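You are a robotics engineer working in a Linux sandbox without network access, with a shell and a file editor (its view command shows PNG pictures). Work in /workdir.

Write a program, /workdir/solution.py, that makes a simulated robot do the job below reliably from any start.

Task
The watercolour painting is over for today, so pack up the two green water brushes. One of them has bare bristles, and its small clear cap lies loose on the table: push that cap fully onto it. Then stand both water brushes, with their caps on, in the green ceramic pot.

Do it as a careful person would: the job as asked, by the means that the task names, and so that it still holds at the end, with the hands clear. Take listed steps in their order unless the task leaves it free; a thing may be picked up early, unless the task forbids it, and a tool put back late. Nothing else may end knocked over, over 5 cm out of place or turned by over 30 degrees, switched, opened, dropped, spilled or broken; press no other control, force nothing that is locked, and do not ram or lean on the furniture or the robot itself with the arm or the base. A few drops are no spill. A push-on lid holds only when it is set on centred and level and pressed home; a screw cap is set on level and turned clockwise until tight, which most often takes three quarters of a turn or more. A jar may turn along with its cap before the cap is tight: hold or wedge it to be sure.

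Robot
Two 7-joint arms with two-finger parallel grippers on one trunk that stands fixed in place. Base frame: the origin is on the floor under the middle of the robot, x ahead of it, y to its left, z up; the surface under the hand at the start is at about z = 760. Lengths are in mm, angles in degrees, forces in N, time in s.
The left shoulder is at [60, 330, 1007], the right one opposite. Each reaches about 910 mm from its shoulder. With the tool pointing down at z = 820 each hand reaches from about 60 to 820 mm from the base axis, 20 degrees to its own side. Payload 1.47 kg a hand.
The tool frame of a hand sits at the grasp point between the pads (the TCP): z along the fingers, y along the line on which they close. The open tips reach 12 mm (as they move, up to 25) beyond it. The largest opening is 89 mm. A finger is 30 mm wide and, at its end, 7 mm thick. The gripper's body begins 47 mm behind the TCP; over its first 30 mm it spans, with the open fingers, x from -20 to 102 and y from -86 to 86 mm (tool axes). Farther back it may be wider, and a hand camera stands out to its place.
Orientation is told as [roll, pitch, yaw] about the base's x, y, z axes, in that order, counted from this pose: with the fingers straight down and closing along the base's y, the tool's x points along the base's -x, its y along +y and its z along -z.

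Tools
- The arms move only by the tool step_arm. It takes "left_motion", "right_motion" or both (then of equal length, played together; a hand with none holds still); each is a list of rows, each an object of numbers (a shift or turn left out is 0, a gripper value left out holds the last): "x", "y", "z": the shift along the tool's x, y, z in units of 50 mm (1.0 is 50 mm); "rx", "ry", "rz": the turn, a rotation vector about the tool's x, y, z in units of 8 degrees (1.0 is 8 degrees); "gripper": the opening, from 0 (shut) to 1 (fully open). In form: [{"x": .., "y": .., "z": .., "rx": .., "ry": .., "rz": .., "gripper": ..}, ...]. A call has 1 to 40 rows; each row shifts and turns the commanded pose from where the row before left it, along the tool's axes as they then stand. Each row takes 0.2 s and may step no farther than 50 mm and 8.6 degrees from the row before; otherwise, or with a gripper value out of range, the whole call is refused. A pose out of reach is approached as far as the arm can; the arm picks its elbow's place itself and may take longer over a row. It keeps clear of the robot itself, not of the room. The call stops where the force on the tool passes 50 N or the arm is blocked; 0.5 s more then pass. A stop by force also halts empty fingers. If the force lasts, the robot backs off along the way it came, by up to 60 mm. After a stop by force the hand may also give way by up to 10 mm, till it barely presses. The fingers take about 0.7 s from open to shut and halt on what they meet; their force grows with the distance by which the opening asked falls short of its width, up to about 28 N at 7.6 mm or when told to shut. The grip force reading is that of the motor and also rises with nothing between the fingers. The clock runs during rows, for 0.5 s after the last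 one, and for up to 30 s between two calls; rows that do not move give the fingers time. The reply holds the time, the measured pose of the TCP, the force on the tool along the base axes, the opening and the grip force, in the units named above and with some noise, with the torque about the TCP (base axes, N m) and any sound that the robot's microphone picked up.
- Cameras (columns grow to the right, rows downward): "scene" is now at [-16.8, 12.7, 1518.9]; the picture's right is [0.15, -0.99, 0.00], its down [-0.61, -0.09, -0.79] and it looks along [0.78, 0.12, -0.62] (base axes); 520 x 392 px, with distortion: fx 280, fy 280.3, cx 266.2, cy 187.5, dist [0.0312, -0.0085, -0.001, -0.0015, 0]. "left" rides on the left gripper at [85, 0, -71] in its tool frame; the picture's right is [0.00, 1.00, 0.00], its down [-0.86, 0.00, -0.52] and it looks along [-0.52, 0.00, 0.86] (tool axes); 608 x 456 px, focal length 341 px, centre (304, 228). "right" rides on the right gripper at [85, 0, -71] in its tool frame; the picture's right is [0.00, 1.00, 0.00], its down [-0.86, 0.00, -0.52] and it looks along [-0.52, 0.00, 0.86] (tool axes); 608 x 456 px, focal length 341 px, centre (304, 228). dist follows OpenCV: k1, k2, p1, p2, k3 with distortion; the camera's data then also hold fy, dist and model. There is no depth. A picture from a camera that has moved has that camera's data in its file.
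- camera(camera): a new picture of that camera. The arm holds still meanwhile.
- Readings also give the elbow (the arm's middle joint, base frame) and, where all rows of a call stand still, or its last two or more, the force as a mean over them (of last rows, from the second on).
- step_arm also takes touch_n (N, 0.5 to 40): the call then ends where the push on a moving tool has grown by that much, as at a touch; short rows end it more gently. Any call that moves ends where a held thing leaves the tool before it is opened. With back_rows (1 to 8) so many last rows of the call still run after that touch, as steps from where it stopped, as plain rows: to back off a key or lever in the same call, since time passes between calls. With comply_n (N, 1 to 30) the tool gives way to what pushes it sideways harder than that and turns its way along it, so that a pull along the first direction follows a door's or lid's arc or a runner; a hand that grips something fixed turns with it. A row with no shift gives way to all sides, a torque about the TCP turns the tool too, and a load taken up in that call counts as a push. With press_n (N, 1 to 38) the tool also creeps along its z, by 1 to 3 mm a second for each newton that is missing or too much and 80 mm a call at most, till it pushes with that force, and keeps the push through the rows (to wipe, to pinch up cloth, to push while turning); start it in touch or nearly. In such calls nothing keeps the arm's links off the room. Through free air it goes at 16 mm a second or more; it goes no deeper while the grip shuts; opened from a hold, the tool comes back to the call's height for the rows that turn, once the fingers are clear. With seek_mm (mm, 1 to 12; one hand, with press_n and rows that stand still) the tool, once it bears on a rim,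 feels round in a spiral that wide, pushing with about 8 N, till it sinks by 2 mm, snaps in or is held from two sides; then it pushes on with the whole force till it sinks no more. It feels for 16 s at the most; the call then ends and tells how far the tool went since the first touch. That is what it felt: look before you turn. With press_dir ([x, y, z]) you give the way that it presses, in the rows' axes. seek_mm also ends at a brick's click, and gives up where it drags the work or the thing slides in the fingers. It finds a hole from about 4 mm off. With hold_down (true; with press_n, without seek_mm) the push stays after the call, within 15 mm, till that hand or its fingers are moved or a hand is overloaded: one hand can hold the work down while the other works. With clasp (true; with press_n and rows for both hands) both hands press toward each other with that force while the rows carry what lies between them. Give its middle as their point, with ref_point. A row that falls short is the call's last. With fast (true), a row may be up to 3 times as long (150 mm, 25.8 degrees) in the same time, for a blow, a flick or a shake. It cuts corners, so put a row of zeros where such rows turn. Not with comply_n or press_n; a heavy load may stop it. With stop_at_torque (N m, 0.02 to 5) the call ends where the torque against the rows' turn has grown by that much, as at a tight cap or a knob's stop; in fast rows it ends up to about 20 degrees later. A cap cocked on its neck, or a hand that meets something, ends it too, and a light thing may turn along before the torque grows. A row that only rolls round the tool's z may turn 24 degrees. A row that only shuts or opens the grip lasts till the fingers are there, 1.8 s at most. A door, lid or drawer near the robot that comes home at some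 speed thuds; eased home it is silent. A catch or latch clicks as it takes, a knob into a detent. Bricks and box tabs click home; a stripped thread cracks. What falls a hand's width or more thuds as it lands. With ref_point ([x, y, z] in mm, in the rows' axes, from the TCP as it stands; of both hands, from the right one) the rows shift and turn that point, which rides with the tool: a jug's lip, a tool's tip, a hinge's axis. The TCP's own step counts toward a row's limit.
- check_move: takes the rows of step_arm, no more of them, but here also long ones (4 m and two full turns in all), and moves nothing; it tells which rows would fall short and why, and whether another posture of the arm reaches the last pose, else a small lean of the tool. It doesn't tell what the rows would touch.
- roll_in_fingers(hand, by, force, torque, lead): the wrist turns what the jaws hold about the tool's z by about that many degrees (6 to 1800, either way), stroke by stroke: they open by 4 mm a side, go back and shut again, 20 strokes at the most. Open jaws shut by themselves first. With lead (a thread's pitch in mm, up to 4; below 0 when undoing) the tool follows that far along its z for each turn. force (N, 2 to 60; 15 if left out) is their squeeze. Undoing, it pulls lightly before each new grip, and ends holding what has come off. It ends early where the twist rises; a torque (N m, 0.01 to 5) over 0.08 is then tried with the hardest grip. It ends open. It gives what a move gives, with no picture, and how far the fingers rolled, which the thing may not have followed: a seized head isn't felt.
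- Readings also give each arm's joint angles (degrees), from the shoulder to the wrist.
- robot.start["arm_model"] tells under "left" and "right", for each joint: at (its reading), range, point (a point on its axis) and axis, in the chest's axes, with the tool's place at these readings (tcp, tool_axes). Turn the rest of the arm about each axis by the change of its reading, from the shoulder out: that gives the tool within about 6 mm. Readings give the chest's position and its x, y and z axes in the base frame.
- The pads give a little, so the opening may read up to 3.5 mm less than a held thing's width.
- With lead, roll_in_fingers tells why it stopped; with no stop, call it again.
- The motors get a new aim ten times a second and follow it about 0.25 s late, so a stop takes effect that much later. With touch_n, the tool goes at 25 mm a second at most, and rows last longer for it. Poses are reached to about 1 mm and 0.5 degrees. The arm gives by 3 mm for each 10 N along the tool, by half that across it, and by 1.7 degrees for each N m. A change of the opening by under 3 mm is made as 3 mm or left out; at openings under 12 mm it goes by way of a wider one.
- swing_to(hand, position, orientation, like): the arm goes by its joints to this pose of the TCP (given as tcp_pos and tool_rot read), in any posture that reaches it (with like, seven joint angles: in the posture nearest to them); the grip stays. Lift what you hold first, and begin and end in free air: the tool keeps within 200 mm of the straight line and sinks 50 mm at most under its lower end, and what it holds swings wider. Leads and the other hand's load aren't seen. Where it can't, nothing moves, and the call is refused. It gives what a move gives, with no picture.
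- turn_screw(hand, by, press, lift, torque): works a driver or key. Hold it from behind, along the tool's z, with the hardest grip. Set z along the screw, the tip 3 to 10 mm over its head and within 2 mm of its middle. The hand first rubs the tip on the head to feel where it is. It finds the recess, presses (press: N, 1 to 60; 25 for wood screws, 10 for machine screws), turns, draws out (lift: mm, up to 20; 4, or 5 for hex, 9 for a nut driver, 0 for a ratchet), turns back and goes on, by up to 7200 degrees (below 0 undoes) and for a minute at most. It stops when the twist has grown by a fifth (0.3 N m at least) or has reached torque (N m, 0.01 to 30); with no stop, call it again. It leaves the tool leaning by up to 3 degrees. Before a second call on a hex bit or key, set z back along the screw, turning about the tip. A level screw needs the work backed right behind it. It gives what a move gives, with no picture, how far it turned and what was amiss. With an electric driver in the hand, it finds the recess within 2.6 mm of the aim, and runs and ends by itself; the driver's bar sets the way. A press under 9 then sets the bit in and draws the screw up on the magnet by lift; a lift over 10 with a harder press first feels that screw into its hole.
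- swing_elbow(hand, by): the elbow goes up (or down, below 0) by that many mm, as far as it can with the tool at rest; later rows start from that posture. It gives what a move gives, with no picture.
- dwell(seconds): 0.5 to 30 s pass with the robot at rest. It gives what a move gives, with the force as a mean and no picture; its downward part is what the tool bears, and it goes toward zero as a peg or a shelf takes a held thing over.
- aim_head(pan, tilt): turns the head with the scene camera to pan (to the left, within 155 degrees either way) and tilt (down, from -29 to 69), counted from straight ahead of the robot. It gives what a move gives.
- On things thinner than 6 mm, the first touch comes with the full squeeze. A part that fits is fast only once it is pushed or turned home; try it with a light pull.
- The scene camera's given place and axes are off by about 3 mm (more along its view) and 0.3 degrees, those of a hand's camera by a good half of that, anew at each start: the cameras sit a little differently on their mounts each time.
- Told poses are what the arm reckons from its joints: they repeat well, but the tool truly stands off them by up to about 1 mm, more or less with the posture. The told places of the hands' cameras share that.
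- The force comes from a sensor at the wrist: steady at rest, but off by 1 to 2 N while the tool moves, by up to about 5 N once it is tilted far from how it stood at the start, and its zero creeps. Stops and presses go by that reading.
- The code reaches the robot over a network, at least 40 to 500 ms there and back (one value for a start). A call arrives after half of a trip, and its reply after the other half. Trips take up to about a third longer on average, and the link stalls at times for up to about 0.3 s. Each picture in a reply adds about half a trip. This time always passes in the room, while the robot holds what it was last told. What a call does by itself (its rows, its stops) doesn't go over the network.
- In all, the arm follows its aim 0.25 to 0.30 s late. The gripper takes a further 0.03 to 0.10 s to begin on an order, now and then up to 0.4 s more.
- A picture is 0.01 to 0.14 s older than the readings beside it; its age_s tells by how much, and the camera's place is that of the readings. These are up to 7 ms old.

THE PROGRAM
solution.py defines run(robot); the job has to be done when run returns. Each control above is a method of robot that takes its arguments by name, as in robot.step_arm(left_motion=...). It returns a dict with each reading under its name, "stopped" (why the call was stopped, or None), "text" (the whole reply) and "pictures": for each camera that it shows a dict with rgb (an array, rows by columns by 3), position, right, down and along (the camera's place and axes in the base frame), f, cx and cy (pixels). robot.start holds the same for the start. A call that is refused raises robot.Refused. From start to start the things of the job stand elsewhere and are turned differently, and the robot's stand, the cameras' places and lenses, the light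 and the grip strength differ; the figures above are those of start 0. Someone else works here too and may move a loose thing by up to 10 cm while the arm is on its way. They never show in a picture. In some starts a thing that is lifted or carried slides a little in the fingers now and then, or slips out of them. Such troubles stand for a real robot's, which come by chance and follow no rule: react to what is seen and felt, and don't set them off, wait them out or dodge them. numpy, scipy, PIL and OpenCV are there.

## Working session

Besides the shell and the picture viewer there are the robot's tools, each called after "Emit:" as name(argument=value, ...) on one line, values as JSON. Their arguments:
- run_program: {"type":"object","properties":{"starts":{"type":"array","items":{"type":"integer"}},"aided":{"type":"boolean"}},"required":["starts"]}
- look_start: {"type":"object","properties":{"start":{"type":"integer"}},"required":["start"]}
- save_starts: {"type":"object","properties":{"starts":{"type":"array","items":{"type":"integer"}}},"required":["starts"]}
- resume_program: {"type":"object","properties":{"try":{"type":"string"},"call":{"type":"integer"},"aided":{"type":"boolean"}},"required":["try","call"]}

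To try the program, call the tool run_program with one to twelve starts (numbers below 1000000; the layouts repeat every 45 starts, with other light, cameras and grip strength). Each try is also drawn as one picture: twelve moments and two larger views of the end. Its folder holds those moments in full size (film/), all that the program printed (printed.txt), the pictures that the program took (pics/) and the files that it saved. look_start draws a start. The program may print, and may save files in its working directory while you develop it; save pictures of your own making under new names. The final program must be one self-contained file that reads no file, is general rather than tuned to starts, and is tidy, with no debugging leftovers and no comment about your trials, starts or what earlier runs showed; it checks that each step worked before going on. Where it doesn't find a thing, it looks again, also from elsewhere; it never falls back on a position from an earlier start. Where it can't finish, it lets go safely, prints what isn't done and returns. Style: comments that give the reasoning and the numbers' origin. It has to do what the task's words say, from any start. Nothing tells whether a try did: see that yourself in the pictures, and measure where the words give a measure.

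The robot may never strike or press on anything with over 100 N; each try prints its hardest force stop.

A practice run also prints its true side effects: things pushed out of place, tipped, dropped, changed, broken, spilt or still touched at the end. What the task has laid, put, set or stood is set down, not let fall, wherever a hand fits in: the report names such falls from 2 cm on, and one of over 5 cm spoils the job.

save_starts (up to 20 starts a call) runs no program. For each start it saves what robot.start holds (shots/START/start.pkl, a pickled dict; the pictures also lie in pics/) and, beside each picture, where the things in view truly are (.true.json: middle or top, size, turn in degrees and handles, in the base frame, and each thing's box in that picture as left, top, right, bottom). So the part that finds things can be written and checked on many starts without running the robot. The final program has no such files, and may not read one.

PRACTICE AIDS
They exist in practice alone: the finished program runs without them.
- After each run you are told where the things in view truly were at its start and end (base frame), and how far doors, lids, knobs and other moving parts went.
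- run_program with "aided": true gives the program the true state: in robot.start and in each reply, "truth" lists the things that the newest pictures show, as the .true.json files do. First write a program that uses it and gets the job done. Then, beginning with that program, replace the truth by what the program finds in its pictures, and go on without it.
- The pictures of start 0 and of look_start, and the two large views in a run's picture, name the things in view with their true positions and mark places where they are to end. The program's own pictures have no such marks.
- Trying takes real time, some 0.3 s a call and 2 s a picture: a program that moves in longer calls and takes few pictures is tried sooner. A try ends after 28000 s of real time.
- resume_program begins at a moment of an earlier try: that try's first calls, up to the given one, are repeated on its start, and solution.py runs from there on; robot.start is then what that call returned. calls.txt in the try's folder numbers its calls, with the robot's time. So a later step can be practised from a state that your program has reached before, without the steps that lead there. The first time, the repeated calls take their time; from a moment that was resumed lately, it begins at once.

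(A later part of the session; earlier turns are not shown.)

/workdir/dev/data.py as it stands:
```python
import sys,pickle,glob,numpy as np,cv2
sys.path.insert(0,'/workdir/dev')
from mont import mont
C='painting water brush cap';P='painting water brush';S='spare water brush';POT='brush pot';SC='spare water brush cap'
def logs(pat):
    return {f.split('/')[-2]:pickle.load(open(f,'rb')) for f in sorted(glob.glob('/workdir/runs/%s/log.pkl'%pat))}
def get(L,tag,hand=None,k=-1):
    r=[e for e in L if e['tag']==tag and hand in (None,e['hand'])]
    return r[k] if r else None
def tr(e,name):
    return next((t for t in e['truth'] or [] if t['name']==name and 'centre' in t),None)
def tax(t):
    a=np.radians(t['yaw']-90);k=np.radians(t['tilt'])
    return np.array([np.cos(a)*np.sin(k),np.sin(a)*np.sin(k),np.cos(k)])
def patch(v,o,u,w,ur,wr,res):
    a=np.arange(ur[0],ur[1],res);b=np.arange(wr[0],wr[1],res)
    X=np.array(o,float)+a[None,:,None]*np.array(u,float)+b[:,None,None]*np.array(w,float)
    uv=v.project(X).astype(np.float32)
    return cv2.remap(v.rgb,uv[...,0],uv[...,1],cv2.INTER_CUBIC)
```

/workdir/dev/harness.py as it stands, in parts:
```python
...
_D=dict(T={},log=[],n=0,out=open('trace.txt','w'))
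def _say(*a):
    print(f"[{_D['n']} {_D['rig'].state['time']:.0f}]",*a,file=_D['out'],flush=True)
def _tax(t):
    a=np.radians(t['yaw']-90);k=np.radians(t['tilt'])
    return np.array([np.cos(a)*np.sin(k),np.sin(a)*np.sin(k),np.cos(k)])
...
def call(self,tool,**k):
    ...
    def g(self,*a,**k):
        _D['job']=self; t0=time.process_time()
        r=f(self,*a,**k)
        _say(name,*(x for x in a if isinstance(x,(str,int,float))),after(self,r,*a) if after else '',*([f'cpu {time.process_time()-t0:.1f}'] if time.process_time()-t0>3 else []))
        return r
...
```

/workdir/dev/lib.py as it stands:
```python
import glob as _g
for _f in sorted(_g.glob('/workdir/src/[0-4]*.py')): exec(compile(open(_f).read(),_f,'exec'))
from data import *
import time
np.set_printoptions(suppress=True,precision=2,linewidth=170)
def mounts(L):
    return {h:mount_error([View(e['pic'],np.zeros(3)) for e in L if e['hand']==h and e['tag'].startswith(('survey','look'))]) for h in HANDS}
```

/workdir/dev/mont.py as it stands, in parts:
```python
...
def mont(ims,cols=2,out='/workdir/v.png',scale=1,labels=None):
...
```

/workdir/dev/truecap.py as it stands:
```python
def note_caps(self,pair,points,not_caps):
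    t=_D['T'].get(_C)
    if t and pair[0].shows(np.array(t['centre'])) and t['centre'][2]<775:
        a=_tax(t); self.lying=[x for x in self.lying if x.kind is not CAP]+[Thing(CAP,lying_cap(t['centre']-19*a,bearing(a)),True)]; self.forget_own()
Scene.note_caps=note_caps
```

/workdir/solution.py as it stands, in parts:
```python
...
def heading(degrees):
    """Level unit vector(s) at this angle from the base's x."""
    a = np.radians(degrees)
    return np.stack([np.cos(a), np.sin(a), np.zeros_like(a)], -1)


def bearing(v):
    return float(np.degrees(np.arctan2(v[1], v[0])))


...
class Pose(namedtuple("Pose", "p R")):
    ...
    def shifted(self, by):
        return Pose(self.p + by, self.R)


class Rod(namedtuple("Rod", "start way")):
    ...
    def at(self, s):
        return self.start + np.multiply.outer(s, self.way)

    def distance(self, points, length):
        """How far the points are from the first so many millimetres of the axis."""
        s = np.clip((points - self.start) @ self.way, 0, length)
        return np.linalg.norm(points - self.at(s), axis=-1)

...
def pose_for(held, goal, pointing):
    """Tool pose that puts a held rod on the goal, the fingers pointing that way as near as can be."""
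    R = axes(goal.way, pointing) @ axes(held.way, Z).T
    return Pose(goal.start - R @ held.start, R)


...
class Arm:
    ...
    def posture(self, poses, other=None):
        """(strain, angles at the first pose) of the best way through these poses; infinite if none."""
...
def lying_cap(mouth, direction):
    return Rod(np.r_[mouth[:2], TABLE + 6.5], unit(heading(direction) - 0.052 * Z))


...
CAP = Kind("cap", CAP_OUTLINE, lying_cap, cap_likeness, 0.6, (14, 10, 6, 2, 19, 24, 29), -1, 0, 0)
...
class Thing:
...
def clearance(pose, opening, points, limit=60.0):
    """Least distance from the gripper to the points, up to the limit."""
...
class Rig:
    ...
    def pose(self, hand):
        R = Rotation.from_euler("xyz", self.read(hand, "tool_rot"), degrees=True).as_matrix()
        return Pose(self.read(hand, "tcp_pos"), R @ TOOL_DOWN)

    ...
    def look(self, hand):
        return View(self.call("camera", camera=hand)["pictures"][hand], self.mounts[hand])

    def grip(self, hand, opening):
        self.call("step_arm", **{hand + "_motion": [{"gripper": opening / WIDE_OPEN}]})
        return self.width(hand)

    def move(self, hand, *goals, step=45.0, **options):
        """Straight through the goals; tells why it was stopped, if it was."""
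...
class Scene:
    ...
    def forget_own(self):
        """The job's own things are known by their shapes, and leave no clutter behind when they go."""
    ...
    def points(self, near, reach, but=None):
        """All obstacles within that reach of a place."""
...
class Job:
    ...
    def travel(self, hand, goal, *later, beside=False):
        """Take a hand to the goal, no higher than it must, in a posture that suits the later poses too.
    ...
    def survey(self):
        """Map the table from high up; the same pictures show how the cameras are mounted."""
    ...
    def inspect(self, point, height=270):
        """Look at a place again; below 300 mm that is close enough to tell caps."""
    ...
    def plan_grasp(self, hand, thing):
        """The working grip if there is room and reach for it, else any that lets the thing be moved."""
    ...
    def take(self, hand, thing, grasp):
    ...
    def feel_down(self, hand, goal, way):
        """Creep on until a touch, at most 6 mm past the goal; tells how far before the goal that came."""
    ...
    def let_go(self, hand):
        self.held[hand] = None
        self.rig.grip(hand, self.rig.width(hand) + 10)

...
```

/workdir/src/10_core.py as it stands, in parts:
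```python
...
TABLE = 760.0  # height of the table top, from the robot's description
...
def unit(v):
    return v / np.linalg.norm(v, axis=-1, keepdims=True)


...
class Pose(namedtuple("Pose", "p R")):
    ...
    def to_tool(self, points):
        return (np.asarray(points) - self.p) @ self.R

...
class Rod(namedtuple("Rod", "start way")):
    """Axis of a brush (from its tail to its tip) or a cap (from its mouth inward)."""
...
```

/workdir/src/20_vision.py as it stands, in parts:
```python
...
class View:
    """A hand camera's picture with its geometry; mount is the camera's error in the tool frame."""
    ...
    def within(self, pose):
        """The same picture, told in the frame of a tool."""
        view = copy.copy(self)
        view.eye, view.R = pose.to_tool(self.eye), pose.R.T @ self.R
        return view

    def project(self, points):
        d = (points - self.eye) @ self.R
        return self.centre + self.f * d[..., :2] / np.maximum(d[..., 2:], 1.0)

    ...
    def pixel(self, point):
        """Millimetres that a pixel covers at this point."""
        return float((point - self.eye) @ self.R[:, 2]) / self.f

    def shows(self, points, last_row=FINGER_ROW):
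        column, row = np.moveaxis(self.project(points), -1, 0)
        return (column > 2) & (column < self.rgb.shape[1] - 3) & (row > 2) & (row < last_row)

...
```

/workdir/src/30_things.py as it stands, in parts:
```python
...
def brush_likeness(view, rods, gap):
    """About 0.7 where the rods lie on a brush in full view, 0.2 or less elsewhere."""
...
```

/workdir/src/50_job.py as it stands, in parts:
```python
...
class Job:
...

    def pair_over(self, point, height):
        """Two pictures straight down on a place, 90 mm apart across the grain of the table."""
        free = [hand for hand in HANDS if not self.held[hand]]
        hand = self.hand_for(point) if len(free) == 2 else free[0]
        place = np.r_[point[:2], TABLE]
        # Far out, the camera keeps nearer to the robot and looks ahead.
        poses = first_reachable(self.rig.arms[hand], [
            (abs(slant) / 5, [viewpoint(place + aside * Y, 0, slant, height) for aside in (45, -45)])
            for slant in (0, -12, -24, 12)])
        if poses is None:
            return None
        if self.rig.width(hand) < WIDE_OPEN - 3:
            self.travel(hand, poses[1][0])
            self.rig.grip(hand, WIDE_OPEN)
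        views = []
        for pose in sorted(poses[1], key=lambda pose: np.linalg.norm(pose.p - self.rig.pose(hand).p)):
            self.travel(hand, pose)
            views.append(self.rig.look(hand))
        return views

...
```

```bash
cd /workdir; python3 - <<'E'
import sys; sys.path.insert(0,'dev')
from lib import *
LL=logs('017_start*')
ims=[];lab=[]
for s,n in (('6',48),('6',80),('16',35),('16',63)):
    e=[e for e in LL['017_start'+s] if e['n']==n][0]; v=View(e['pic'],e['mounts'][e['hand']]); t=tr(e,C)
    c=v.project(np.array(t['centre'])).astype(int); ims.append(cv2.resize(v.rgb[max(0,c[1]-60):c[1]+60,c[0]-60:c[0]+60,::-1],None,fx=3.3,fy=3.3,interpolation=cv2.INTER_CUBIC)); lab.append(f'{s} {n}')
for s,n in (('10',117),('10',137),('28',168),('28',196)):
    e=[e for e in LL['017_start'+s] if e['n']==n][0]; v=View(e['pic'],e['mounts'][e['hand']]); 
    ims.append(v.rgb[:396,106:502,::-1]); lab.append(f'{s} {n}')
    own=v.within(v.tool); t=min([x for x in (tr(e,P),tr(e,S)) if x],key=lambda x:np.linalg.norm(v.tool.to_tool(x['centre'])))
    w=tax(t)@v.tool.R; rod=Rod(v.tool.to_tool(t['centre'])-74*w,w)
    d=np.arange(-14,15,2.); print(s,n,brush_likeness(own,Rod(rod.start+d[:,None]*w,np.tile(w,(len(d),1))),0.7).round(2))
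mont(ims,4,labels=lab)
E
```

```text
10 117 [0.3  0.26 0.36 0.45 0.47 0.42 0.39 0.43 0.58 0.38 0.27 0.32 0.34 0.29 0.24]
10 137 [0.26 0.23 0.32 0.5  0.49 0.43 0.39 0.45 0.71 0.37 0.29 0.4  0.26 0.42 0.28]
28 168 [0.15 0.25 0.38 0.21 0.1  0.17 0.43 0.44 0.14 0.13 0.44 0.32 0.13 0.09 0.12]
28 196 [0.13 0.19 0.33 0.25 0.17 0.14 0.39 0.53 0.29 0.14 0.34 0.47 0.22 0.16 0.09]
```

View /workdir/v.png

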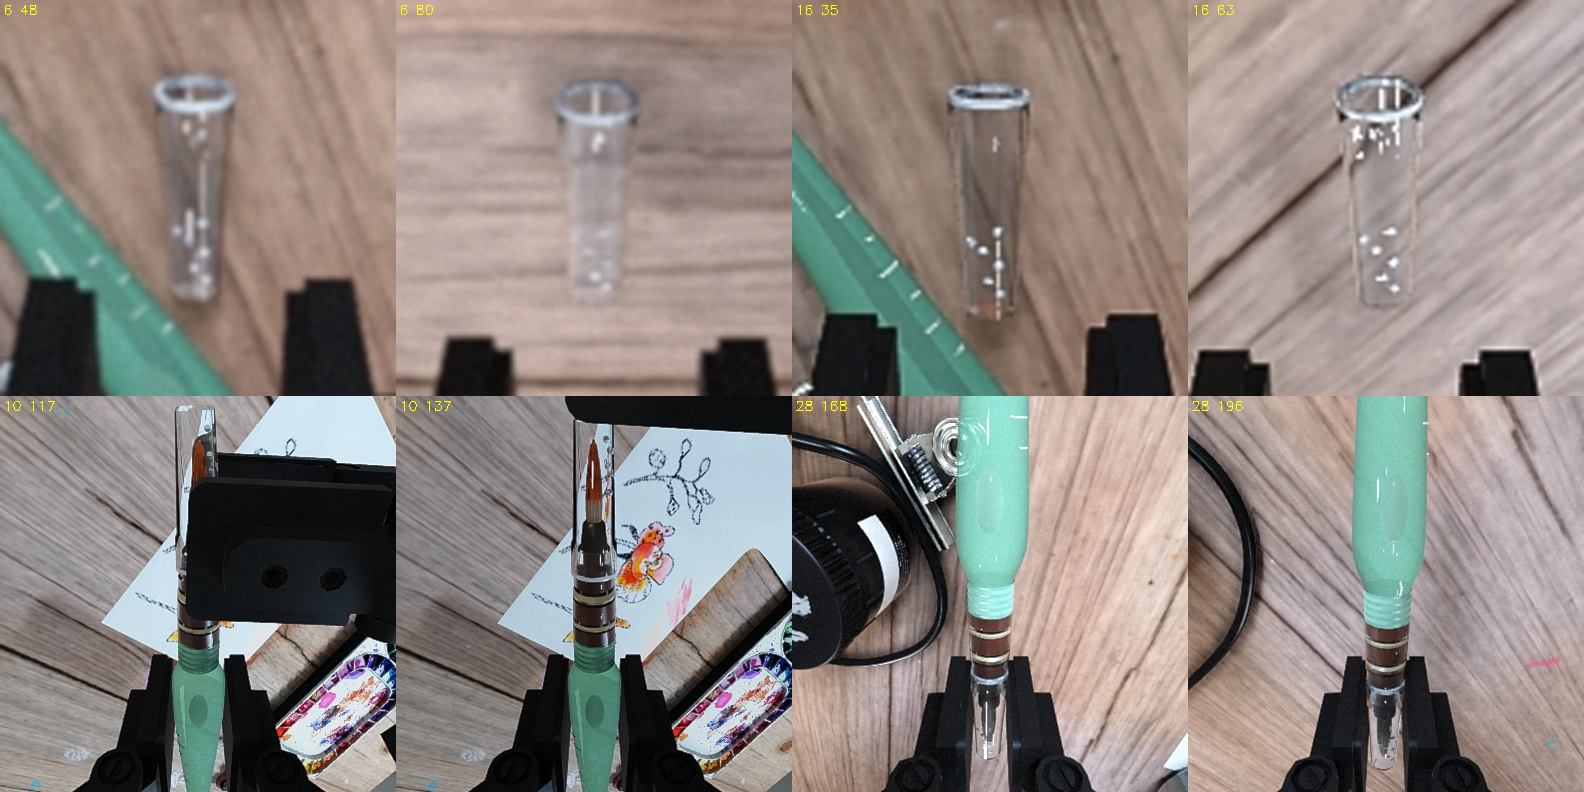

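```bash
cd /workdir; cat > dev/capdata.py <<'E'
def _truecap():
    t=_D['T'][_C]; a=_tax(t); return lying_cap(t['centre']-19*a,bearing(a))
def _sight(self,hand,thing):
    self.rig.look(hand); thing.rod=_truecap()
Job.sight=_sight
def _main(robot):
    job=Job(robot); rig=job.rig; sc=job.scene; job.survey()
    rnd=np.random.default_rng(int(abs(robot.start['left_tcp_pos'][0])*10))
    d=np.r_[np.array(_D['T'][_P]['centre'])[:2]-[652,-182],0]
    hand='left'
    for k in range(8):
        try:
            c=np.array(_D['T'][_C]['centre'] if _C in _D['T'] else d+[750,180,765],float)
            job.inspect(c+[rnd.uniform(-60,60),rnd.uniform(-110,110),0])
            t=_D['T'][_C]; _say('CAP',t['centre'],t['yaw'],t['tilt'])
            if k==7 or t['tilt']<60 or t['tilt']>120: break
            sc.lying=[x for x in sc.lying if x.kind is not CAP]+[Thing(CAP,_truecap(),True)]; sc.forget_own(); cap=sc.lying[-1]
            job.take(hand,cap,job.plan_grasp(hand,cap))
            pts=sc.points(np.array([600,0,760.]),900)
            for _ in range(300):
                if k in (0,2,4): p=d+[rnd.uniform(600,760),rnd.uniform(-110,85),0]
                else: p=np.array([rnd.uniform(400,760),rnd.uniform(-100,420),0])
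                dr=rnd.uniform(0,360); rod=lying_cap(p-19*heading(dr),dr); g=pose_for(job.held[hand].rod,rod,-Z)
                near=pts[np.linalg.norm((pts-g.p)[:,:2],axis=1)<250]
                if clearance(g,30,near,20)>10 and rod.distance(near,38).min(initial=99)>18 and rig.arms[hand].posture([g.shifted(40*Z),g])[0]<1.5: break
            if k in (5,6):
                job.travel(hand,g.shifted(120*Z)); job.let_go(hand); rig.call('dwell',seconds=3); _say('DROP from',rod.at(19).round()); _D['T'][_C]=dict(_D['T'][_C],centre=rod.at(19))
            else:
                job.travel(hand,g.shifted(40*Z),g); job.feel_down(hand,g.shifted(-4*Z),-Z); job.let_go(hand); _D['T'][_C]=dict(_D['T'][_C],centre=rod.at(19))
                rig.move(hand,rig.pose(hand).shifted(60*Z))
        except Trouble as t:
            _say('TROUBLE',t); job.held[hand]=None; rig.grip(hand,60)
_D['main']=_main
E
cat src/*.py dev/harness.py dev/truecap.py dev/capdata.py > solution.py; python3 -c "import solution"
```

```text
(no output)
```

Emit:
run_program(starts=[100,101,102,103,104,105,106], aided=true)

```text
start 100: the program ran to its end; ended at 286 s after 226 calls; force stops 0; side effects: water brush cap was dropped, not set down; picture: runs/018_start100/film.png
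truly, at the start (base frame, mm): painting water brush middle [602.0, -132.0, 768.0], turned -179.0 degrees; spare water brush middle [655.0, 247.0, 768.0], turned -79.0 degrees; stamped watercolour card middle [617.0, 41.0, 760.0], its own corners [[534.0, 137.0, 760.0], [543.0, -81.0, 760.0], [672.0, -75.0, 760.0], [744.0, 146.0, 760.0]], 100% lying open; brush pot middle [496.0, 199.0, 810.0], turned -166.0 degrees; black disc magnet middle [779.0, -137.0, 770.0], turned -98.0 degrees; black disc magnet middle [778.0, -157.0, 770.0], turned -84.0 degrees; black gesso jar lid middle [619.0, 320.0, 814.0], turned 5.0 degrees; black disc magnet middle [780.0, -175.0, 770.0], turned -87.0 degrees; quarter sheet of kitchen paper middle [675.0, -295.0, 760.0], its own corners [[613.0, -248.0, 760.0], [628.0, -357.0, 760.0], [737.0, -342.0, 760.0], [722.0, -233.0, 760.0]], 100% lying open; black disc magnet middle [797.0, -137.0, 770.0], turned -70.0 degrees; black disc magnet middle [796.0, -154.0, 770.0], turned -102.0 degrees; black disc magnet middle [798.0, -172.0, 770.0], turned -85.0 degrees; spare water brush cap middle [596.0, 235.0, 771.0], turned -79.0 degrees; pink steel magnet plate middle [808.0, -159.0, 763.0], turned -89.0 degrees; black gesso jar middle [619.0, 320.0, 789.0], turned 5.0 degrees; rinse water jar middle [800.0, -285.0, 807.0], turned -90.0 degrees
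truly, at the end (base frame, mm): painting water brush middle [602.0, -132.0, 768.0], turned -179.0 degrees; spare water brush middle [655.0, 247.0, 768.0], turned -79.0 degrees; stamped watercolour card middle [619.0, 46.0, 760.0], its own corners [[537.0, 142.0, 760.0], [544.0, -75.0, 760.0], [673.0, -70.0, 760.0], [747.0, 150.0, 760.0]], 100% lying open; painting water brush cap middle [659.0, 107.0, 766.0], turned 130.0 degrees; brush pot middle [496.0, 199.0, 810.0], turned -166.0 degrees; spare water brush cap middle [596.0, 235.0, 771.0], turned -79.0 degrees; watercolour palette middle [822.0, 44.0, 768.0], turned -88.0 degrees; black ink pad lid middle [610.0, -670.0, 774.0], turned -94.0 degrees; black ink pad middle [610.0, -670.0, 767.0], turned -94.0 degrees; white art board middle [610.0, -450.0, 761.0], turned -3.0 degrees; black gesso jar lid middle [619.0, 320.0, 814.0], turned 5.0 degrees; upper clip handle middle [662.0, 285.0, 770.0], turned to -0.0 degrees (shut 0.0, open 24.0); black gesso jar middle [619.0, 320.0, 789.0], turned 5.0 degrees; pink steel magnet plate middle [808.0, -159.0, 763.0], turned -89.0 degrees; matte medium bottle middle [794.0, 268.0, 814.0], turned -38.0 degrees; quarter sheet of kitchen paper middle [675.0, -295.0, 760.0], its own corners [[613.0, -248.0, 760.0], [628.0, -357.0, 760.0], [737.0, -342.0, 760.0], [722.0, -233.0, 760.0]], 100% lying open
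truly, parts that move: upper clip handle turns from 0 (shut) to 24 (open) degrees: -0 at the start, -0 to -0 on the way, -0 at the end; heat tool switch slides from 0 (shut) to 8 (open) mm: 0 at the start, 0 to 0 on the way, 0 at the end; journal cover turns from 0 (shut) to 189 (open) degrees: -0 at the start, -0 to -0 on the way, -0 at the end

start 101: the program ran to its end; ended at 250 s after 180 calls; force stops 0; side effects: none; picture: runs/018_start101/film.png
truly, at the start (base frame, mm): painting water brush middle [652.0, -232.0, 768.0], turned -179.0 degrees; spare water brush middle [705.0, 147.0, 768.0], turned -79.0 degrees; brush pot middle [549.0, 51.0, 810.0], turned -138.0 degrees; black gesso jar lid middle [669.0, 220.0, 814.0], turned 5.0 degrees; black gesso jar middle [669.0, 220.0, 789.0], turned 5.0 degrees; spare water brush cap middle [646.0, 135.0, 771.0], turned -79.0 degrees; stamped watercolour card middle [667.0, -59.0, 760.0], its own corners [[584.0, 37.0, 760.0], [593.0, -181.0, 760.0], [722.0, -175.0, 760.0], [794.0, 46.0, 760.0]], 100% lying open; heat tool switch middle [719.0, 325.0, 804.0], slid to 0.0 (shut 0.0, open 8.0); upper clip handle middle [712.0, 185.0, 770.0], turned to -0.0 degrees (shut 0.0, open 24.0); wide letter clip middle [715.0, 181.0, 764.0], turned -142.0 degrees; heat tool middle [722.0, 361.0, 782.0], turned 86.0 degrees
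truly, at the end (base frame, mm): painting water brush middle [652.0, -232.0, 768.0], turned -179.0 degrees; spare water brush middle [705.0, 147.0, 768.0], turned -79.0 degrees; stamped watercolour card middle [668.0, -55.0, 760.0], its own corners [[585.0, 41.0, 760.0], [593.0, -177.0, 760.0], [722.0, -172.0, 760.0], [795.0, 49.0, 760.0]], 100% lying open; painting water brush cap middle [732.0, -95.0, 767.0], turned -95.0 degrees; brush pot middle [549.0, 51.0, 810.0], turned -138.0 degrees; spare water brush cap middle [646.0, 135.0, 771.0], turned -79.0 degrees; watercolour palette middle [872.0, -56.0, 768.0], turned -88.0 degrees; matte medium cap middle [844.0, 168.0, 863.0], turned -38.0 degrees; upper clip handle middle [712.0, 185.0, 770.0], turned to -0.0 degrees (shut 0.0, open 24.0); matte medium bottle middle [844.0, 168.0, 814.0], turned -38.0 degrees; wide letter clip middle [715.0, 181.0, 764.0], turned -142.0 degrees; black gesso jar lid middle [669.0, 220.0, 814.0], turned 5.0 degrees; black gesso jar middle [669.0, 220.0, 789.0], turned 5.0 degrees; black disc magnet middle [829.0, -237.0, 770.0], turned -98.0 degrees; black disc magnet middle [847.0, -237.0, 770.0], turned -70.0 degrees; pink steel magnet plate middle [858.0, -259.0, 763.0], turned -89.0 degrees
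truly, parts that move: heat tool switch slides from 0 (shut) to 8 (open) mm: 0 at the start, 0 to 0 on the way, 0 at the end; upper clip handle turns from 0 (shut) to 24 (open) degrees: -0 at the start, -0 to -0 on the way, -0 at the end; journal cover turns from 0 (shut) to 189 (open) degrees: -0 at the start, -0 to -0 on the way, -0 at the end

start 102: the program ran to its end; ended at 368 s after 237 calls; force stops 0; side effects: none; picture: runs/018_start102/film.png
truly, at the start (base frame, mm): painting water brush middle [702.0, -132.0, 768.0], turned -179.0 degrees; spare water brush middle [755.0, 247.0, 768.0], turned -79.0 degrees; brush pot middle [429.0, 124.0, 810.0], turned 52.0 degrees; spare water brush cap middle [696.0, 235.0, 771.0], turned -79.0 degrees; black gesso jar lid middle [719.0, 320.0, 814.0], turned 5.0 degrees; black gesso jar middle [719.0, 320.0, 789.0], turned 5.0 degrees; upper clip handle middle [762.0, 285.0, 770.0], turned to -0.0 degrees (shut 0.0, open 24.0)
truly, at the end (base frame, mm): painting water brush middle [702.0, -132.0, 768.0], turned -179.0 degrees; painting water brush cap middle [659.0, -101.0, 765.0], turned -142.0 degrees; stamped watercolour card middle [717.0, 41.0, 760.0], its own corners [[636.0, 139.0, 760.0], [640.0, -79.0, 760.0], [769.0, -76.0, 760.0], [846.0, 143.0, 760.0]], 100% lying open; brush pot middle [429.0, 124.0, 810.0], turned 52.0 degrees; quarter sheet of kitchen paper middle [775.0, -295.0, 760.0], its own corners [[713.0, -248.0, 760.0], [728.0, -357.0, 760.0], [837.0, -342.0, 760.0], [822.0, -233.0, 760.0]], 100% lying open; watercolour palette middle [922.0, 44.0, 768.0], turned -88.0 degrees; pink steel magnet plate middle [908.0, -159.0, 763.0], turned -89.0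 degrees; black ink pad lid middle [710.0, -670.0, 774.0], turned -94.0 degrees; black ink pad middle [710.0, -670.0, 767.0], turned -94.0 degrees; white art board middle [710.0, -450.0, 761.0], turned -3.0 degrees; rinse water jar middle [900.0, -285.0, 807.0], turned -90.0 degrees; matte medium cap middle [894.0, 268.0, 863.0], turned -38.0 degrees; matte medium bottle middle [894.0, 268.0, 814.0], turned -38.0 degrees
truly, parts that move: upper clip handle turns from 0 (shut) to 24 (open) degrees: -0 at the start, -0 to -0 on the way, -0 at the end; journal cover turns from 0 (shut) to 189 (open) degrees: -0 at the start, -0 to -0 on the way, -0 at the end; heat tool switch slides from 0 (shut) to 8 (open) mm: 0 at the start, 0 to 0 on the way, 0 at the end

start 103: the program ran to its end; ended at 316 s after 213 calls; force stops 0; side effects: none; picture: runs/018_start103/film.png
truly, at the start (base frame, mm): painting water brush middle [652.0, -232.0, 768.0], turned -179.0 degrees; spare water brush middle [705.0, 147.0, 768.0], turned -79.0 degrees; black gesso jar lid middle [669.0, 220.0, 814.0], turned 5.0 degrees; spare water brush cap middle [646.0, 135.0, 771.0], turned -79.0 degrees; brush pot middle [585.0, -58.0, 810.0], turned 116.0 degrees; black gesso jar middle [669.0, 220.0, 789.0], turned 5.0 degrees; upper clip handle middle [712.0, 185.0, 770.0], turned to -0.0 degrees (shut 0.0, open 24.0); wide letter clip middle [715.0, 181.0, 764.0], turned -142.0 degrees; white art board middle [660.0, -550.0, 761.0], turned -3.0 degrees; stamped watercolour card middle [667.0, -59.0, 760.0], its own corners [[584.0, 37.0, 760.0], [593.0, -181.0, 760.0], [722.0, -175.0, 760.0], [794.0, 46.0, 760.0]], 100% lying open; painting water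 brush cap middle [750.0, 130.0, 765.0], turned -112.0 degrees; black ink pad lid middle [660.0, -770.0, 774.0], turned -94.0 degrees; black ink pad middle [660.0, -770.0, 767.0], turned -94.0 degrees; heat tool middle [722.0, 361.0, 782.0], turned 86.0 degrees; matte medium cap middle [844.0, 168.0, 863.0], turned -38.0 degrees
truly, at the end (base frame, mm): painting water brush middle [652.0, -232.0, 768.0], turned -179.0 degrees; spare water brush middle [705.0, 147.0, 768.0], turned -79.0 degrees; black gesso jar lid middle [669.0, 220.0, 814.0], turned 5.0 degrees; spare water brush cap middle [646.0, 135.0, 771.0], turned -79.0 degrees; painting water brush cap middle [631.0, 229.0, 779.0], turned -70.0 degrees; black gesso jar middle [669.0, 220.0, 789.0], turned 5.0 degrees; upper clip handle middle [712.0, 185.0, 770.0], turned to -0.0 degrees (shut 0.0, open 24.0); wide letter clip middle [715.0, 181.0, 764.0], turned -142.0 degrees; brush pot middle [585.0, -58.0, 810.0], turned 118.0 degrees; stamped watercolour card middle [668.0, -57.0, 760.0], its own corners [[584.0, 38.0, 760.0], [595.0, -180.0, 760.0], [724.0, -173.0, 760.0], [793.0, 49.0, 760.0]], 100% lying open; heat tool middle [722.0, 361.0, 782.0], turned 86.0 degrees; white art board middle [660.0, -550.0, 761.0], turned -3.0 degrees; art journal middle [883.0, 267.0, 772.0], turned -97.0 degrees; watercolour palette middle [872.0, -56.0, 768.0], turned -89.0 degrees; black ink pad lid middle [660.0, -770.0, 774.0], turned -94.0 degrees; black ink pad middle [660.0, -770.0, 767.0], turned -94.0 degrees
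truly, parts that move: upper clip handle turns from 0 (shut) to 24 (open) degrees: -0 at the start, -0 to -0 on the way, -0 at the end; heat tool switch slides from 0 (shut) to 8 (open) mm: 0 at the start, 0 to 0 on the way, 0 at the end; journal cover turns from 0 (shut) to 189 (open) degrees: -0 at the start, -0 to -0 on the way, -0 at the end

start 104: the program ran to its end; ended at 348 s after 252 calls; force stops 0; side effects: none; picture: runs/018_start104/film.png
truly, at the start (base frame, mm): painting water brush middle [602.0, -232.0, 768.0], turned -179.0 degrees; brush pot top [345.0, 256.0, 767.0], turned -15.0 degrees; spare water brush middle [655.0, 147.0, 768.0], turned -79.0 degrees; brush pot middle [345.0, 256.0, 810.0], turned -15.0 degrees; black gesso jar lid middle [619.0, 220.0, 814.0], turned 5.0 degrees; black gesso jar middle [619.0, 220.0, 789.0], turned 5.0 degrees; heat tool switch middle [669.0, 325.0, 804.0], slid to 0.0 (shut 0.0, open 8.0); heat tool middle [672.0, 361.0, 782.0], turned 86.0 degrees; spare water brush cap middle [596.0, 135.0, 771.0], turned -79.0 degrees; upper clip handle middle [662.0, 185.0, 770.0], turned to -0.0 degrees (shut 0.0, open 24.0); flat gesso brush middle [609.0, 484.0, 765.0], turned -2.0 degrees; heat tool cord middle [645.0, 490.0, 767.0]; white art board middle [610.0, -550.0, 761.0], turned -3.0 degrees; painting water brush cap middle [700.0, 130.0, 765.0], turned -112.0 degrees; matte medium cap middle [794.0, 168.0, 863.0], turned -38.0 degrees; black ink pad lid middle [610.0, -770.0, 774.0], turned -94.0 degrees
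truly, at the end (base frame, mm): painting water brush middle [602.0, -232.0, 768.0], turned -179.0 degrees; brush pot top [345.0, 256.0, 767.0], turned -15.0 degrees; painting water brush cap middle [476.0, -64.0, 765.0], turned 82.0 degrees; spare water brush cap middle [596.0, 135.0, 771.0], turned -79.0 degrees; brush pot middle [345.0, 256.0, 810.0], turned -15.0 degrees; stamped watercolour card middle [613.0, -62.0, 760.0], its own corners [[532.0, 35.0, 760.0], [536.0, -183.0, 760.0], [665.0, -180.0, 760.0], [742.0, 40.0, 760.0]], 100% lying open; black gesso jar middle [619.0, 220.0, 789.0], turned 5.0 degrees; white art board middle [610.0, -550.0, 761.0], turned -3.0 degrees; black ink pad lid middle [610.0, -770.0, 774.0], turned -94.0 degrees; black ink pad middle [610.0, -770.0, 767.0], turned -94.0 degrees; matte medium cap middle [794.0, 168.0, 863.0], turned -38.0 degrees; quarter sheet of kitchen paper middle [675.0, -395.0, 760.0], its own corners [[613.0, -348.0, 760.0], [628.0, -457.0, 760.0], [737.0, -442.0, 760.0], [722.0, -333.0, 760.0]], 100% lying open; matte medium bottle middle [794.0, 168.0, 814.0], turned -38.0 degrees; heat tool middle [672.0, 361.0, 782.0], turned 86.0 degrees; watercolour palette middle [822.0, -56.0, 768.0], turned -88.0 degrees; sprig rubber stamp middle [780.0, -520.0, 771.0], turned -86.0 degrees
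truly, parts that move: heat tool switch slides from 0 (shut) to 8 (open) mm: 0 at the start, 0 to 0 on the way, 0 at the end; upper clip handle turns from 0 (shut) to 24 (open) degrees: -0 at the start, -0 to -0 on the way, -0 at the end; journal cover turns from 0 (shut) to 189 (open) degrees: -0 at the start, -0 to -0 on the way, -0 at the end

start 105: the program ran to its end; ended at 247 s after 205 calls; force stops 0; side effects: none; picture: runs/018_start105/film.png
truly, at the start (base frame, mm): painting water brush middle [652.0, -182.0, 768.0], turned -179.0 degrees; brush pot top [396.0, 114.0, 767.0], turned 59.0 degrees; spare water brush middle [705.0, 197.0, 768.0], turned -79.0 degrees; brush pot middle [396.0, 114.0, 810.0], turned 59.0 degrees; black gesso jar lid middle [669.0, 270.0, 814.0], turned 5.0 degrees; spare water brush cap middle [646.0, 185.0, 771.0], turned -79.0 degrees; black gesso jar middle [669.0, 270.0, 789.0], turned 5.0 degrees; stamped watercolour card middle [667.0, -9.0, 760.0], its own corners [[584.0, 87.0, 760.0], [593.0, -131.0, 760.0], [722.0, -125.0, 760.0], [794.0, 96.0, 760.0]], 100% lying open; upper clip handle middle [712.0, 235.0, 770.0], turned to -0.0 degrees (shut 0.0, open 24.0); heat tool switch middle [719.0, 375.0, 804.0], slid to 0.0 (shut 0.0, open 8.0); wide letter clip middle [715.0, 231.0, 764.0], turned -142.0 degrees; heat tool middle [722.0, 411.0, 782.0], turned 86.0 degrees; painting water brush cap middle [750.0, 180.0, 765.0], turned -112.0 degrees
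truly, at the end (base frame, mm): 
truly, parts that move: upper clip handle turns from 0 (shut) to 24 (open) degrees: -0 at the start, -0 to -0 on the way, -0 at the end; heat tool switch slides from 0 (shut) to 8 (open) mm: 0 at the start, 0 to 0 on the way, 0 at the end; journal cover turns from 0 (shut) to 189 (open) degrees: -0 at the start, -0 to -0 on the way, -0 at the end

start 106: the program ran to its end; ended at 204 s after 127 calls; force stops 0; side effects: none; picture: runs/018_start106/film.png
truly, at the start (base frame, mm): painting water brush middle [702.0, -132.0, 768.0], turned -179.0 degrees; spare water brush middle [755.0, 247.0, 768.0], turned -79.0 degrees; black ink pad lid middle [710.0, -670.0, 774.0], turned -94.0 degrees; black ink pad middle [710.0, -670.0, 767.0], turned -94.0 degrees; brush pot middle [638.0, 156.0, 810.0], turned -173.0 degrees; black gesso jar lid middle [719.0, 320.0, 814.0], turned 5.0 degrees; spare water brush cap middle [696.0, 235.0, 771.0], turned -79.0 degrees; black gesso jar middle [719.0, 320.0, 789.0], turned 5.0 degrees; white art board middle [710.0, -450.0, 761.0], turned -3.0 degrees; upper clip handle middle [762.0, 285.0, 770.0], turned to -0.0 degrees (shut 0.0, open 24.0); wide letter clip middle [765.0, 281.0, 764.0], turned -142.0 degrees; heat tool switch middle [769.0, 425.0, 804.0], slid to 0.0 (shut 0.0, open 8.0); heat tool middle [772.0, 461.0, 782.0], turned 86.0 degrees; painting water brush cap middle [800.0, 230.0, 765.0], turned -112.0 degrees
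truly, at the end (base frame, mm): painting water brush middle [702.0, -132.0, 768.0], turned -179.0 degrees; spare water brush middle [755.0, 247.0, 768.0], turned -79.0 degrees; matte medium cap middle [894.0, 268.0, 863.0], turned -38.0 degrees; matte medium bottle middle [894.0, 268.0, 814.0], turned -38.0 degrees; painting water brush cap middle [858.0, 224.0, 765.0], turned -102.0 degrees; black gesso jar lid middle [719.0, 320.0, 814.0], turned 5.0 degrees; spare water brush cap middle [696.0, 235.0, 771.0], turned -79.0 degrees; upper clip handle middle [762.0, 285.0, 770.0], turned to -0.0 degrees (shut 0.0, open 24.0); brush pot middle [638.0, 156.0, 810.0], turned -173.0 degrees; wide letter clip middle [765.0, 281.0, 764.0], turned -142.0 degrees; black gesso jar middle [719.0, 320.0, 789.0], turned 5.0 degrees; stamped watercolour card middle [718.0, 41.0, 760.0], its own corners [[634.0, 137.0, 760.0], [643.0, -81.0, 760.0], [772.0, -75.0, 760.0], [844.0, 146.0, 760.0]], 100% lying open; watercolour palette middle [922.0, 44.0, 768.0], turned -88.0 degrees; journal cover middle [933.0, 365.0, 786.0], turned to -0.0 degrees (shut 0.0, open 189.0); art journal middle [933.0, 367.0, 772.0], turned -97.0 degrees; heat tool middle [772.0, 461.0, 782.0], turned 86.0 degrees
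truly, parts that move: upper clip handle turns from 0 (shut) to 24 (open) degrees: -0 at the start, -0 to -0 on the way, -0 at the end; heat tool switch slides from 0 (shut) to 8 (open) mm: 0 at the start, 0 to 0 on the way, 0 at the end; journal cover turns from 0 (shut) to 189 (open) degrees: -0 at the start, -0 to -0 on the way, -0 at the end
```

```bash
cd /workdir; for s in 100 101 102 103 104 105 106; do echo == $s; grep "TROUBLE\|DROP\|CAP\|STOP\|HEARD" runs/018_start$s/trace.txt | sed 's/^\[[0-9 ]*\] //; s/\.0//g' | cut -c1-70 | tr '\n' '|'; echo; done; python3 - <<'E'
import sys; sys.path.insert(0,'dev')
from lib import *
LL=logs('018_start*')
far=[];near=[]
for s,L in LL.items():
    k=0
    for e in L:
        t=tr(e,C)
        if not t: continue
        v=View(e['pic'],e['mounts'][e['hand']]); c=np.array(t['centre']); a=tax(t)*[1,1,0]
        if np.linalg.norm(a)<0.3: a=X
        a=unit(a); im=patch(v,c,np.cross(a,Z),a,(-22,22),(-32,32),0.5)[...,::-1]
        if e['stack'][:2]==['pair_over','inspect'] and v.shows(c):
            k+=1
            if k%2: far.append(im)
print(len(far)); mont(far,18,labels=None)
E
```

```text
== 100
CAP [700, 230, 765] -112 93|CAP [603, 102, 766] 119 93|STOP stopped in row 27 (left hand): the held thing left the tool; the |TROUBLE the left arm was stopped: stopped in row 27 (left hand): the h|CAP [603, 101, 812] 118 93|TROUBLE the left arm did not get where it should|CAP [710, 131, 766] -61 93|CAP [468, 395, 765] 149 93|CAP [635, 139, 766] -48 93|HEARD thud|DROP from [524. 105. 766.]|CAP [596, 109, 766] -86 93|HEARD thud|DROP from [660. 103. 766.]|CAP [659, 107, 766] 130 93|
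== 101
CAP [750, 130, 765] -112 93|CAP [644, -89, 766] 174 93|CAP [607, 346, 765] -176 93|CAP [706, -90, 766] -95 93|TROUBLE swing_to was refused: it found no way there; nothing moved|CAP [732, -95, 767] -95 95|TROUBLE the left hand finds no way to take the cap|CAP [732, -95, 767] -95 95|TROUBLE the left hand finds no way to take the cap|CAP [732, -95, 767] -95 95|TROUBLE the left hand finds no way to take the cap|CAP [732, -95, 767] -95 95|
== 102
CAP [800, 230, 765] -112 93|CAP [704, -23, 766] -93 93|CAP [595, 298, 765] -164 93|CAP [699, 34, 766] 144 93|CAP [494, 284, 765] -161 93|CAP [648, 125, 766] 136 94|DROP from [654. 107. 766.]|CAP [659, 108, 766] -74 93|HEARD thud|DROP from [634. -43. 766.]|CAP [659, -101, 765] -142 93|
== 103
CAP [750, 130, 765] -112 93|CAP [663, 33, 766] -21 93|CAP [444, 85, 765] -40 93|CAP [633, 28, 766] -73 93|CAP [497, 334, 765] 179 93|CAP [638, 14, 766] 148 93|DROP from [571. 239. 766.]|CAP [631, 229, 779] -70 0|
== 104
CAP [700, 130, 765] -112 93|CAP [604, -36, 766] -148 93|CAP [614, -32, 766] -48 93|CAP [556, -66, 766] -69 93|CAP [412, -5, 765] -9 93|CAP [636, -111, 766] -55 93|DROP from [581. -46. 766.]|CAP [600, -33, 766] -48 93|DROP from [495.  -5. 766.]|CAP [476, -64, 765] 82 93|
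== 105
CAP [750, 180, 765] -112 93|STOP stopped in row 10 (left hand): the held thing left the tool; the |TROUBLE the left arm was stopped: stopped in row 10 (left hand): the h|CAP [751, 180, 810] -111 93|TROUBLE the fingers missed the cap|CAP [751, 180, 810] -111 93|TROUBLE the fingers missed the cap|CAP [751, 180, 810] -111 93|TROUBLE the fingers missed the cap|CAP [751, 180, 810] -111 93|TROUBLE the fingers missed the cap|CAP [751, 180, 810] -111 93|TROUBLE the fingers missed the cap|CAP [751, 180, 810] -111 93|TROUBLE the fingers missed the cap|CAP [751, 180, 810] -111 93|
== 106
CAP [800, 230, 765] -112 93|TROUBLE the left arm can't reach [788.  93. 827.]|CAP [858, 224, 765] -102 93|TROUBLE the left hand finds no way to take the cap|CAP [858, 224, 765] -102 93|TROUBLE the left hand finds no way to take the cap|CAP [858, 224, 765] -102 93|TROUBLE the left hand finds no way to take the cap|CAP [858, 224, 765] -102 93|TROUBLE the left hand finds no way to take the cap|CAP [858, 224, 765] -102 93|TROUBLE the left hand finds no way to take the cap|CAP [858, 224, 765] -102 93|TROUBLE the left hand finds no way to take the cap|CAP [858, 224, 765] -102 93|
47
```

View /workdir/v.png

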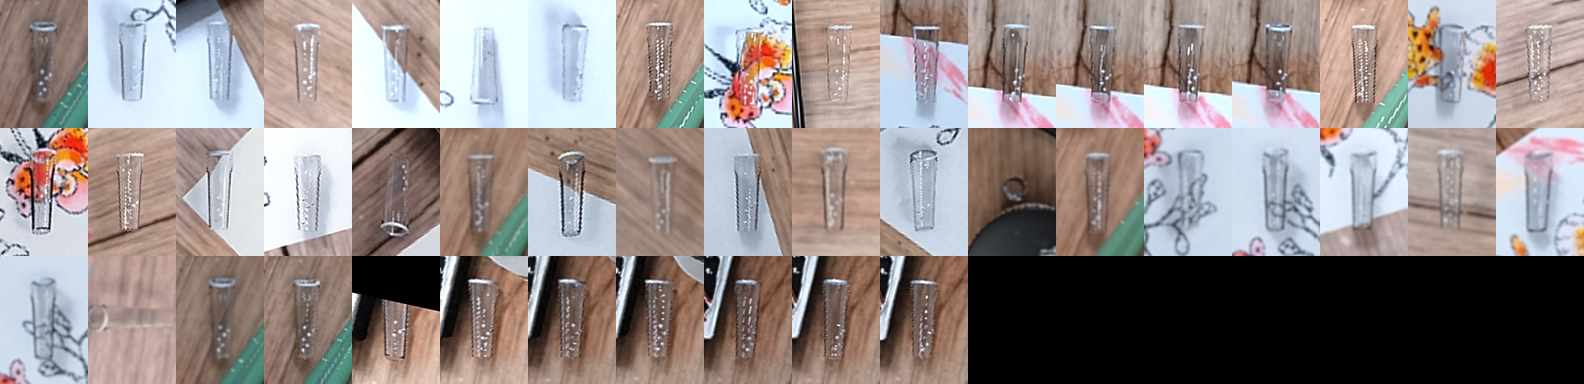

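```bash
cd /workdir; cat > dev/capset.py <<'E'
import sys; sys.path.insert(0,'/workdir/dev')
from lib import *
def truerod(t):
    a=tax(t); return lying_cap(np.array(t['centre'])-19*a,bearing(a))
def capsets(pats=('015_start*','016_start*','017_start*','018_start*')):
    far=[];near=[]
    for pat in pats:
      for s,L in logs(pat).items():
        pend=None; seen=set()
        for e in L:
            t=tr(e,C); v=View(e['pic'],e['mounts'][e['hand']])
            if t and (t['centre'][2]>770 or not 80<t['tilt']<100): t=dict(t,odd=True)
            if e['stack'][:2]==['pair_over','inspect']:
                if pend is None or pend[0]['hand']!=e['hand'] or e['n']-pend[0]['n']>5: pend=(e,v,t); continue
                if abs(v.eye[2]-TABLE)<310:
                    t=t or pend[2]; key=t and tuple(t['centre'])
                    if not(t and key in seen and s[:3]=='018'):
                        far.append(dict(name=f"{s[1:3]}/{s[9:]}/{e['n']}",pair=[pend[1],v],t=t,held=e['held'],brushes=[Rod(*r) for k,r in e['lying'] if k!='cap'],truth=e['truth']))
                    seen.add(key)
                pend=None
            elif e['tag'] in('sight','_sight') and t and not t.get('odd') and np.linalg.norm(v.tool.to_tool(t['centre'])[:2])<30:
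                near.append(dict(name=f"{s[1:3]}/{s[9:]}/{e['n']}",view=v,t=t))
    return far,near
if __name__=='__main__':
    far,near=capsets(); print(len(far),sum(bool(f['t']) for f in far),len(near))
    for f in far:
        for v in f['pair']: v.soft=None
    for f in near: f['view'].soft=None
    ims=[]
    for f in near[-72::2]:
        v=f['view']; c=v.project(np.array(f['t']['centre'])).astype(int); k=int(26/v.pixel(np.array(f['t']['centre'])))
        ims.append(cv2.resize(v.rgb[c[1]-k:c[1]+k,c[0]-k*2//3:c[0]+k*2//3,::-1],(132,200),interpolation=cv2.INTER_CUBIC))
    mont(ims,12)
E
python3 dev/capset.py
```

```text
73 62 98
```

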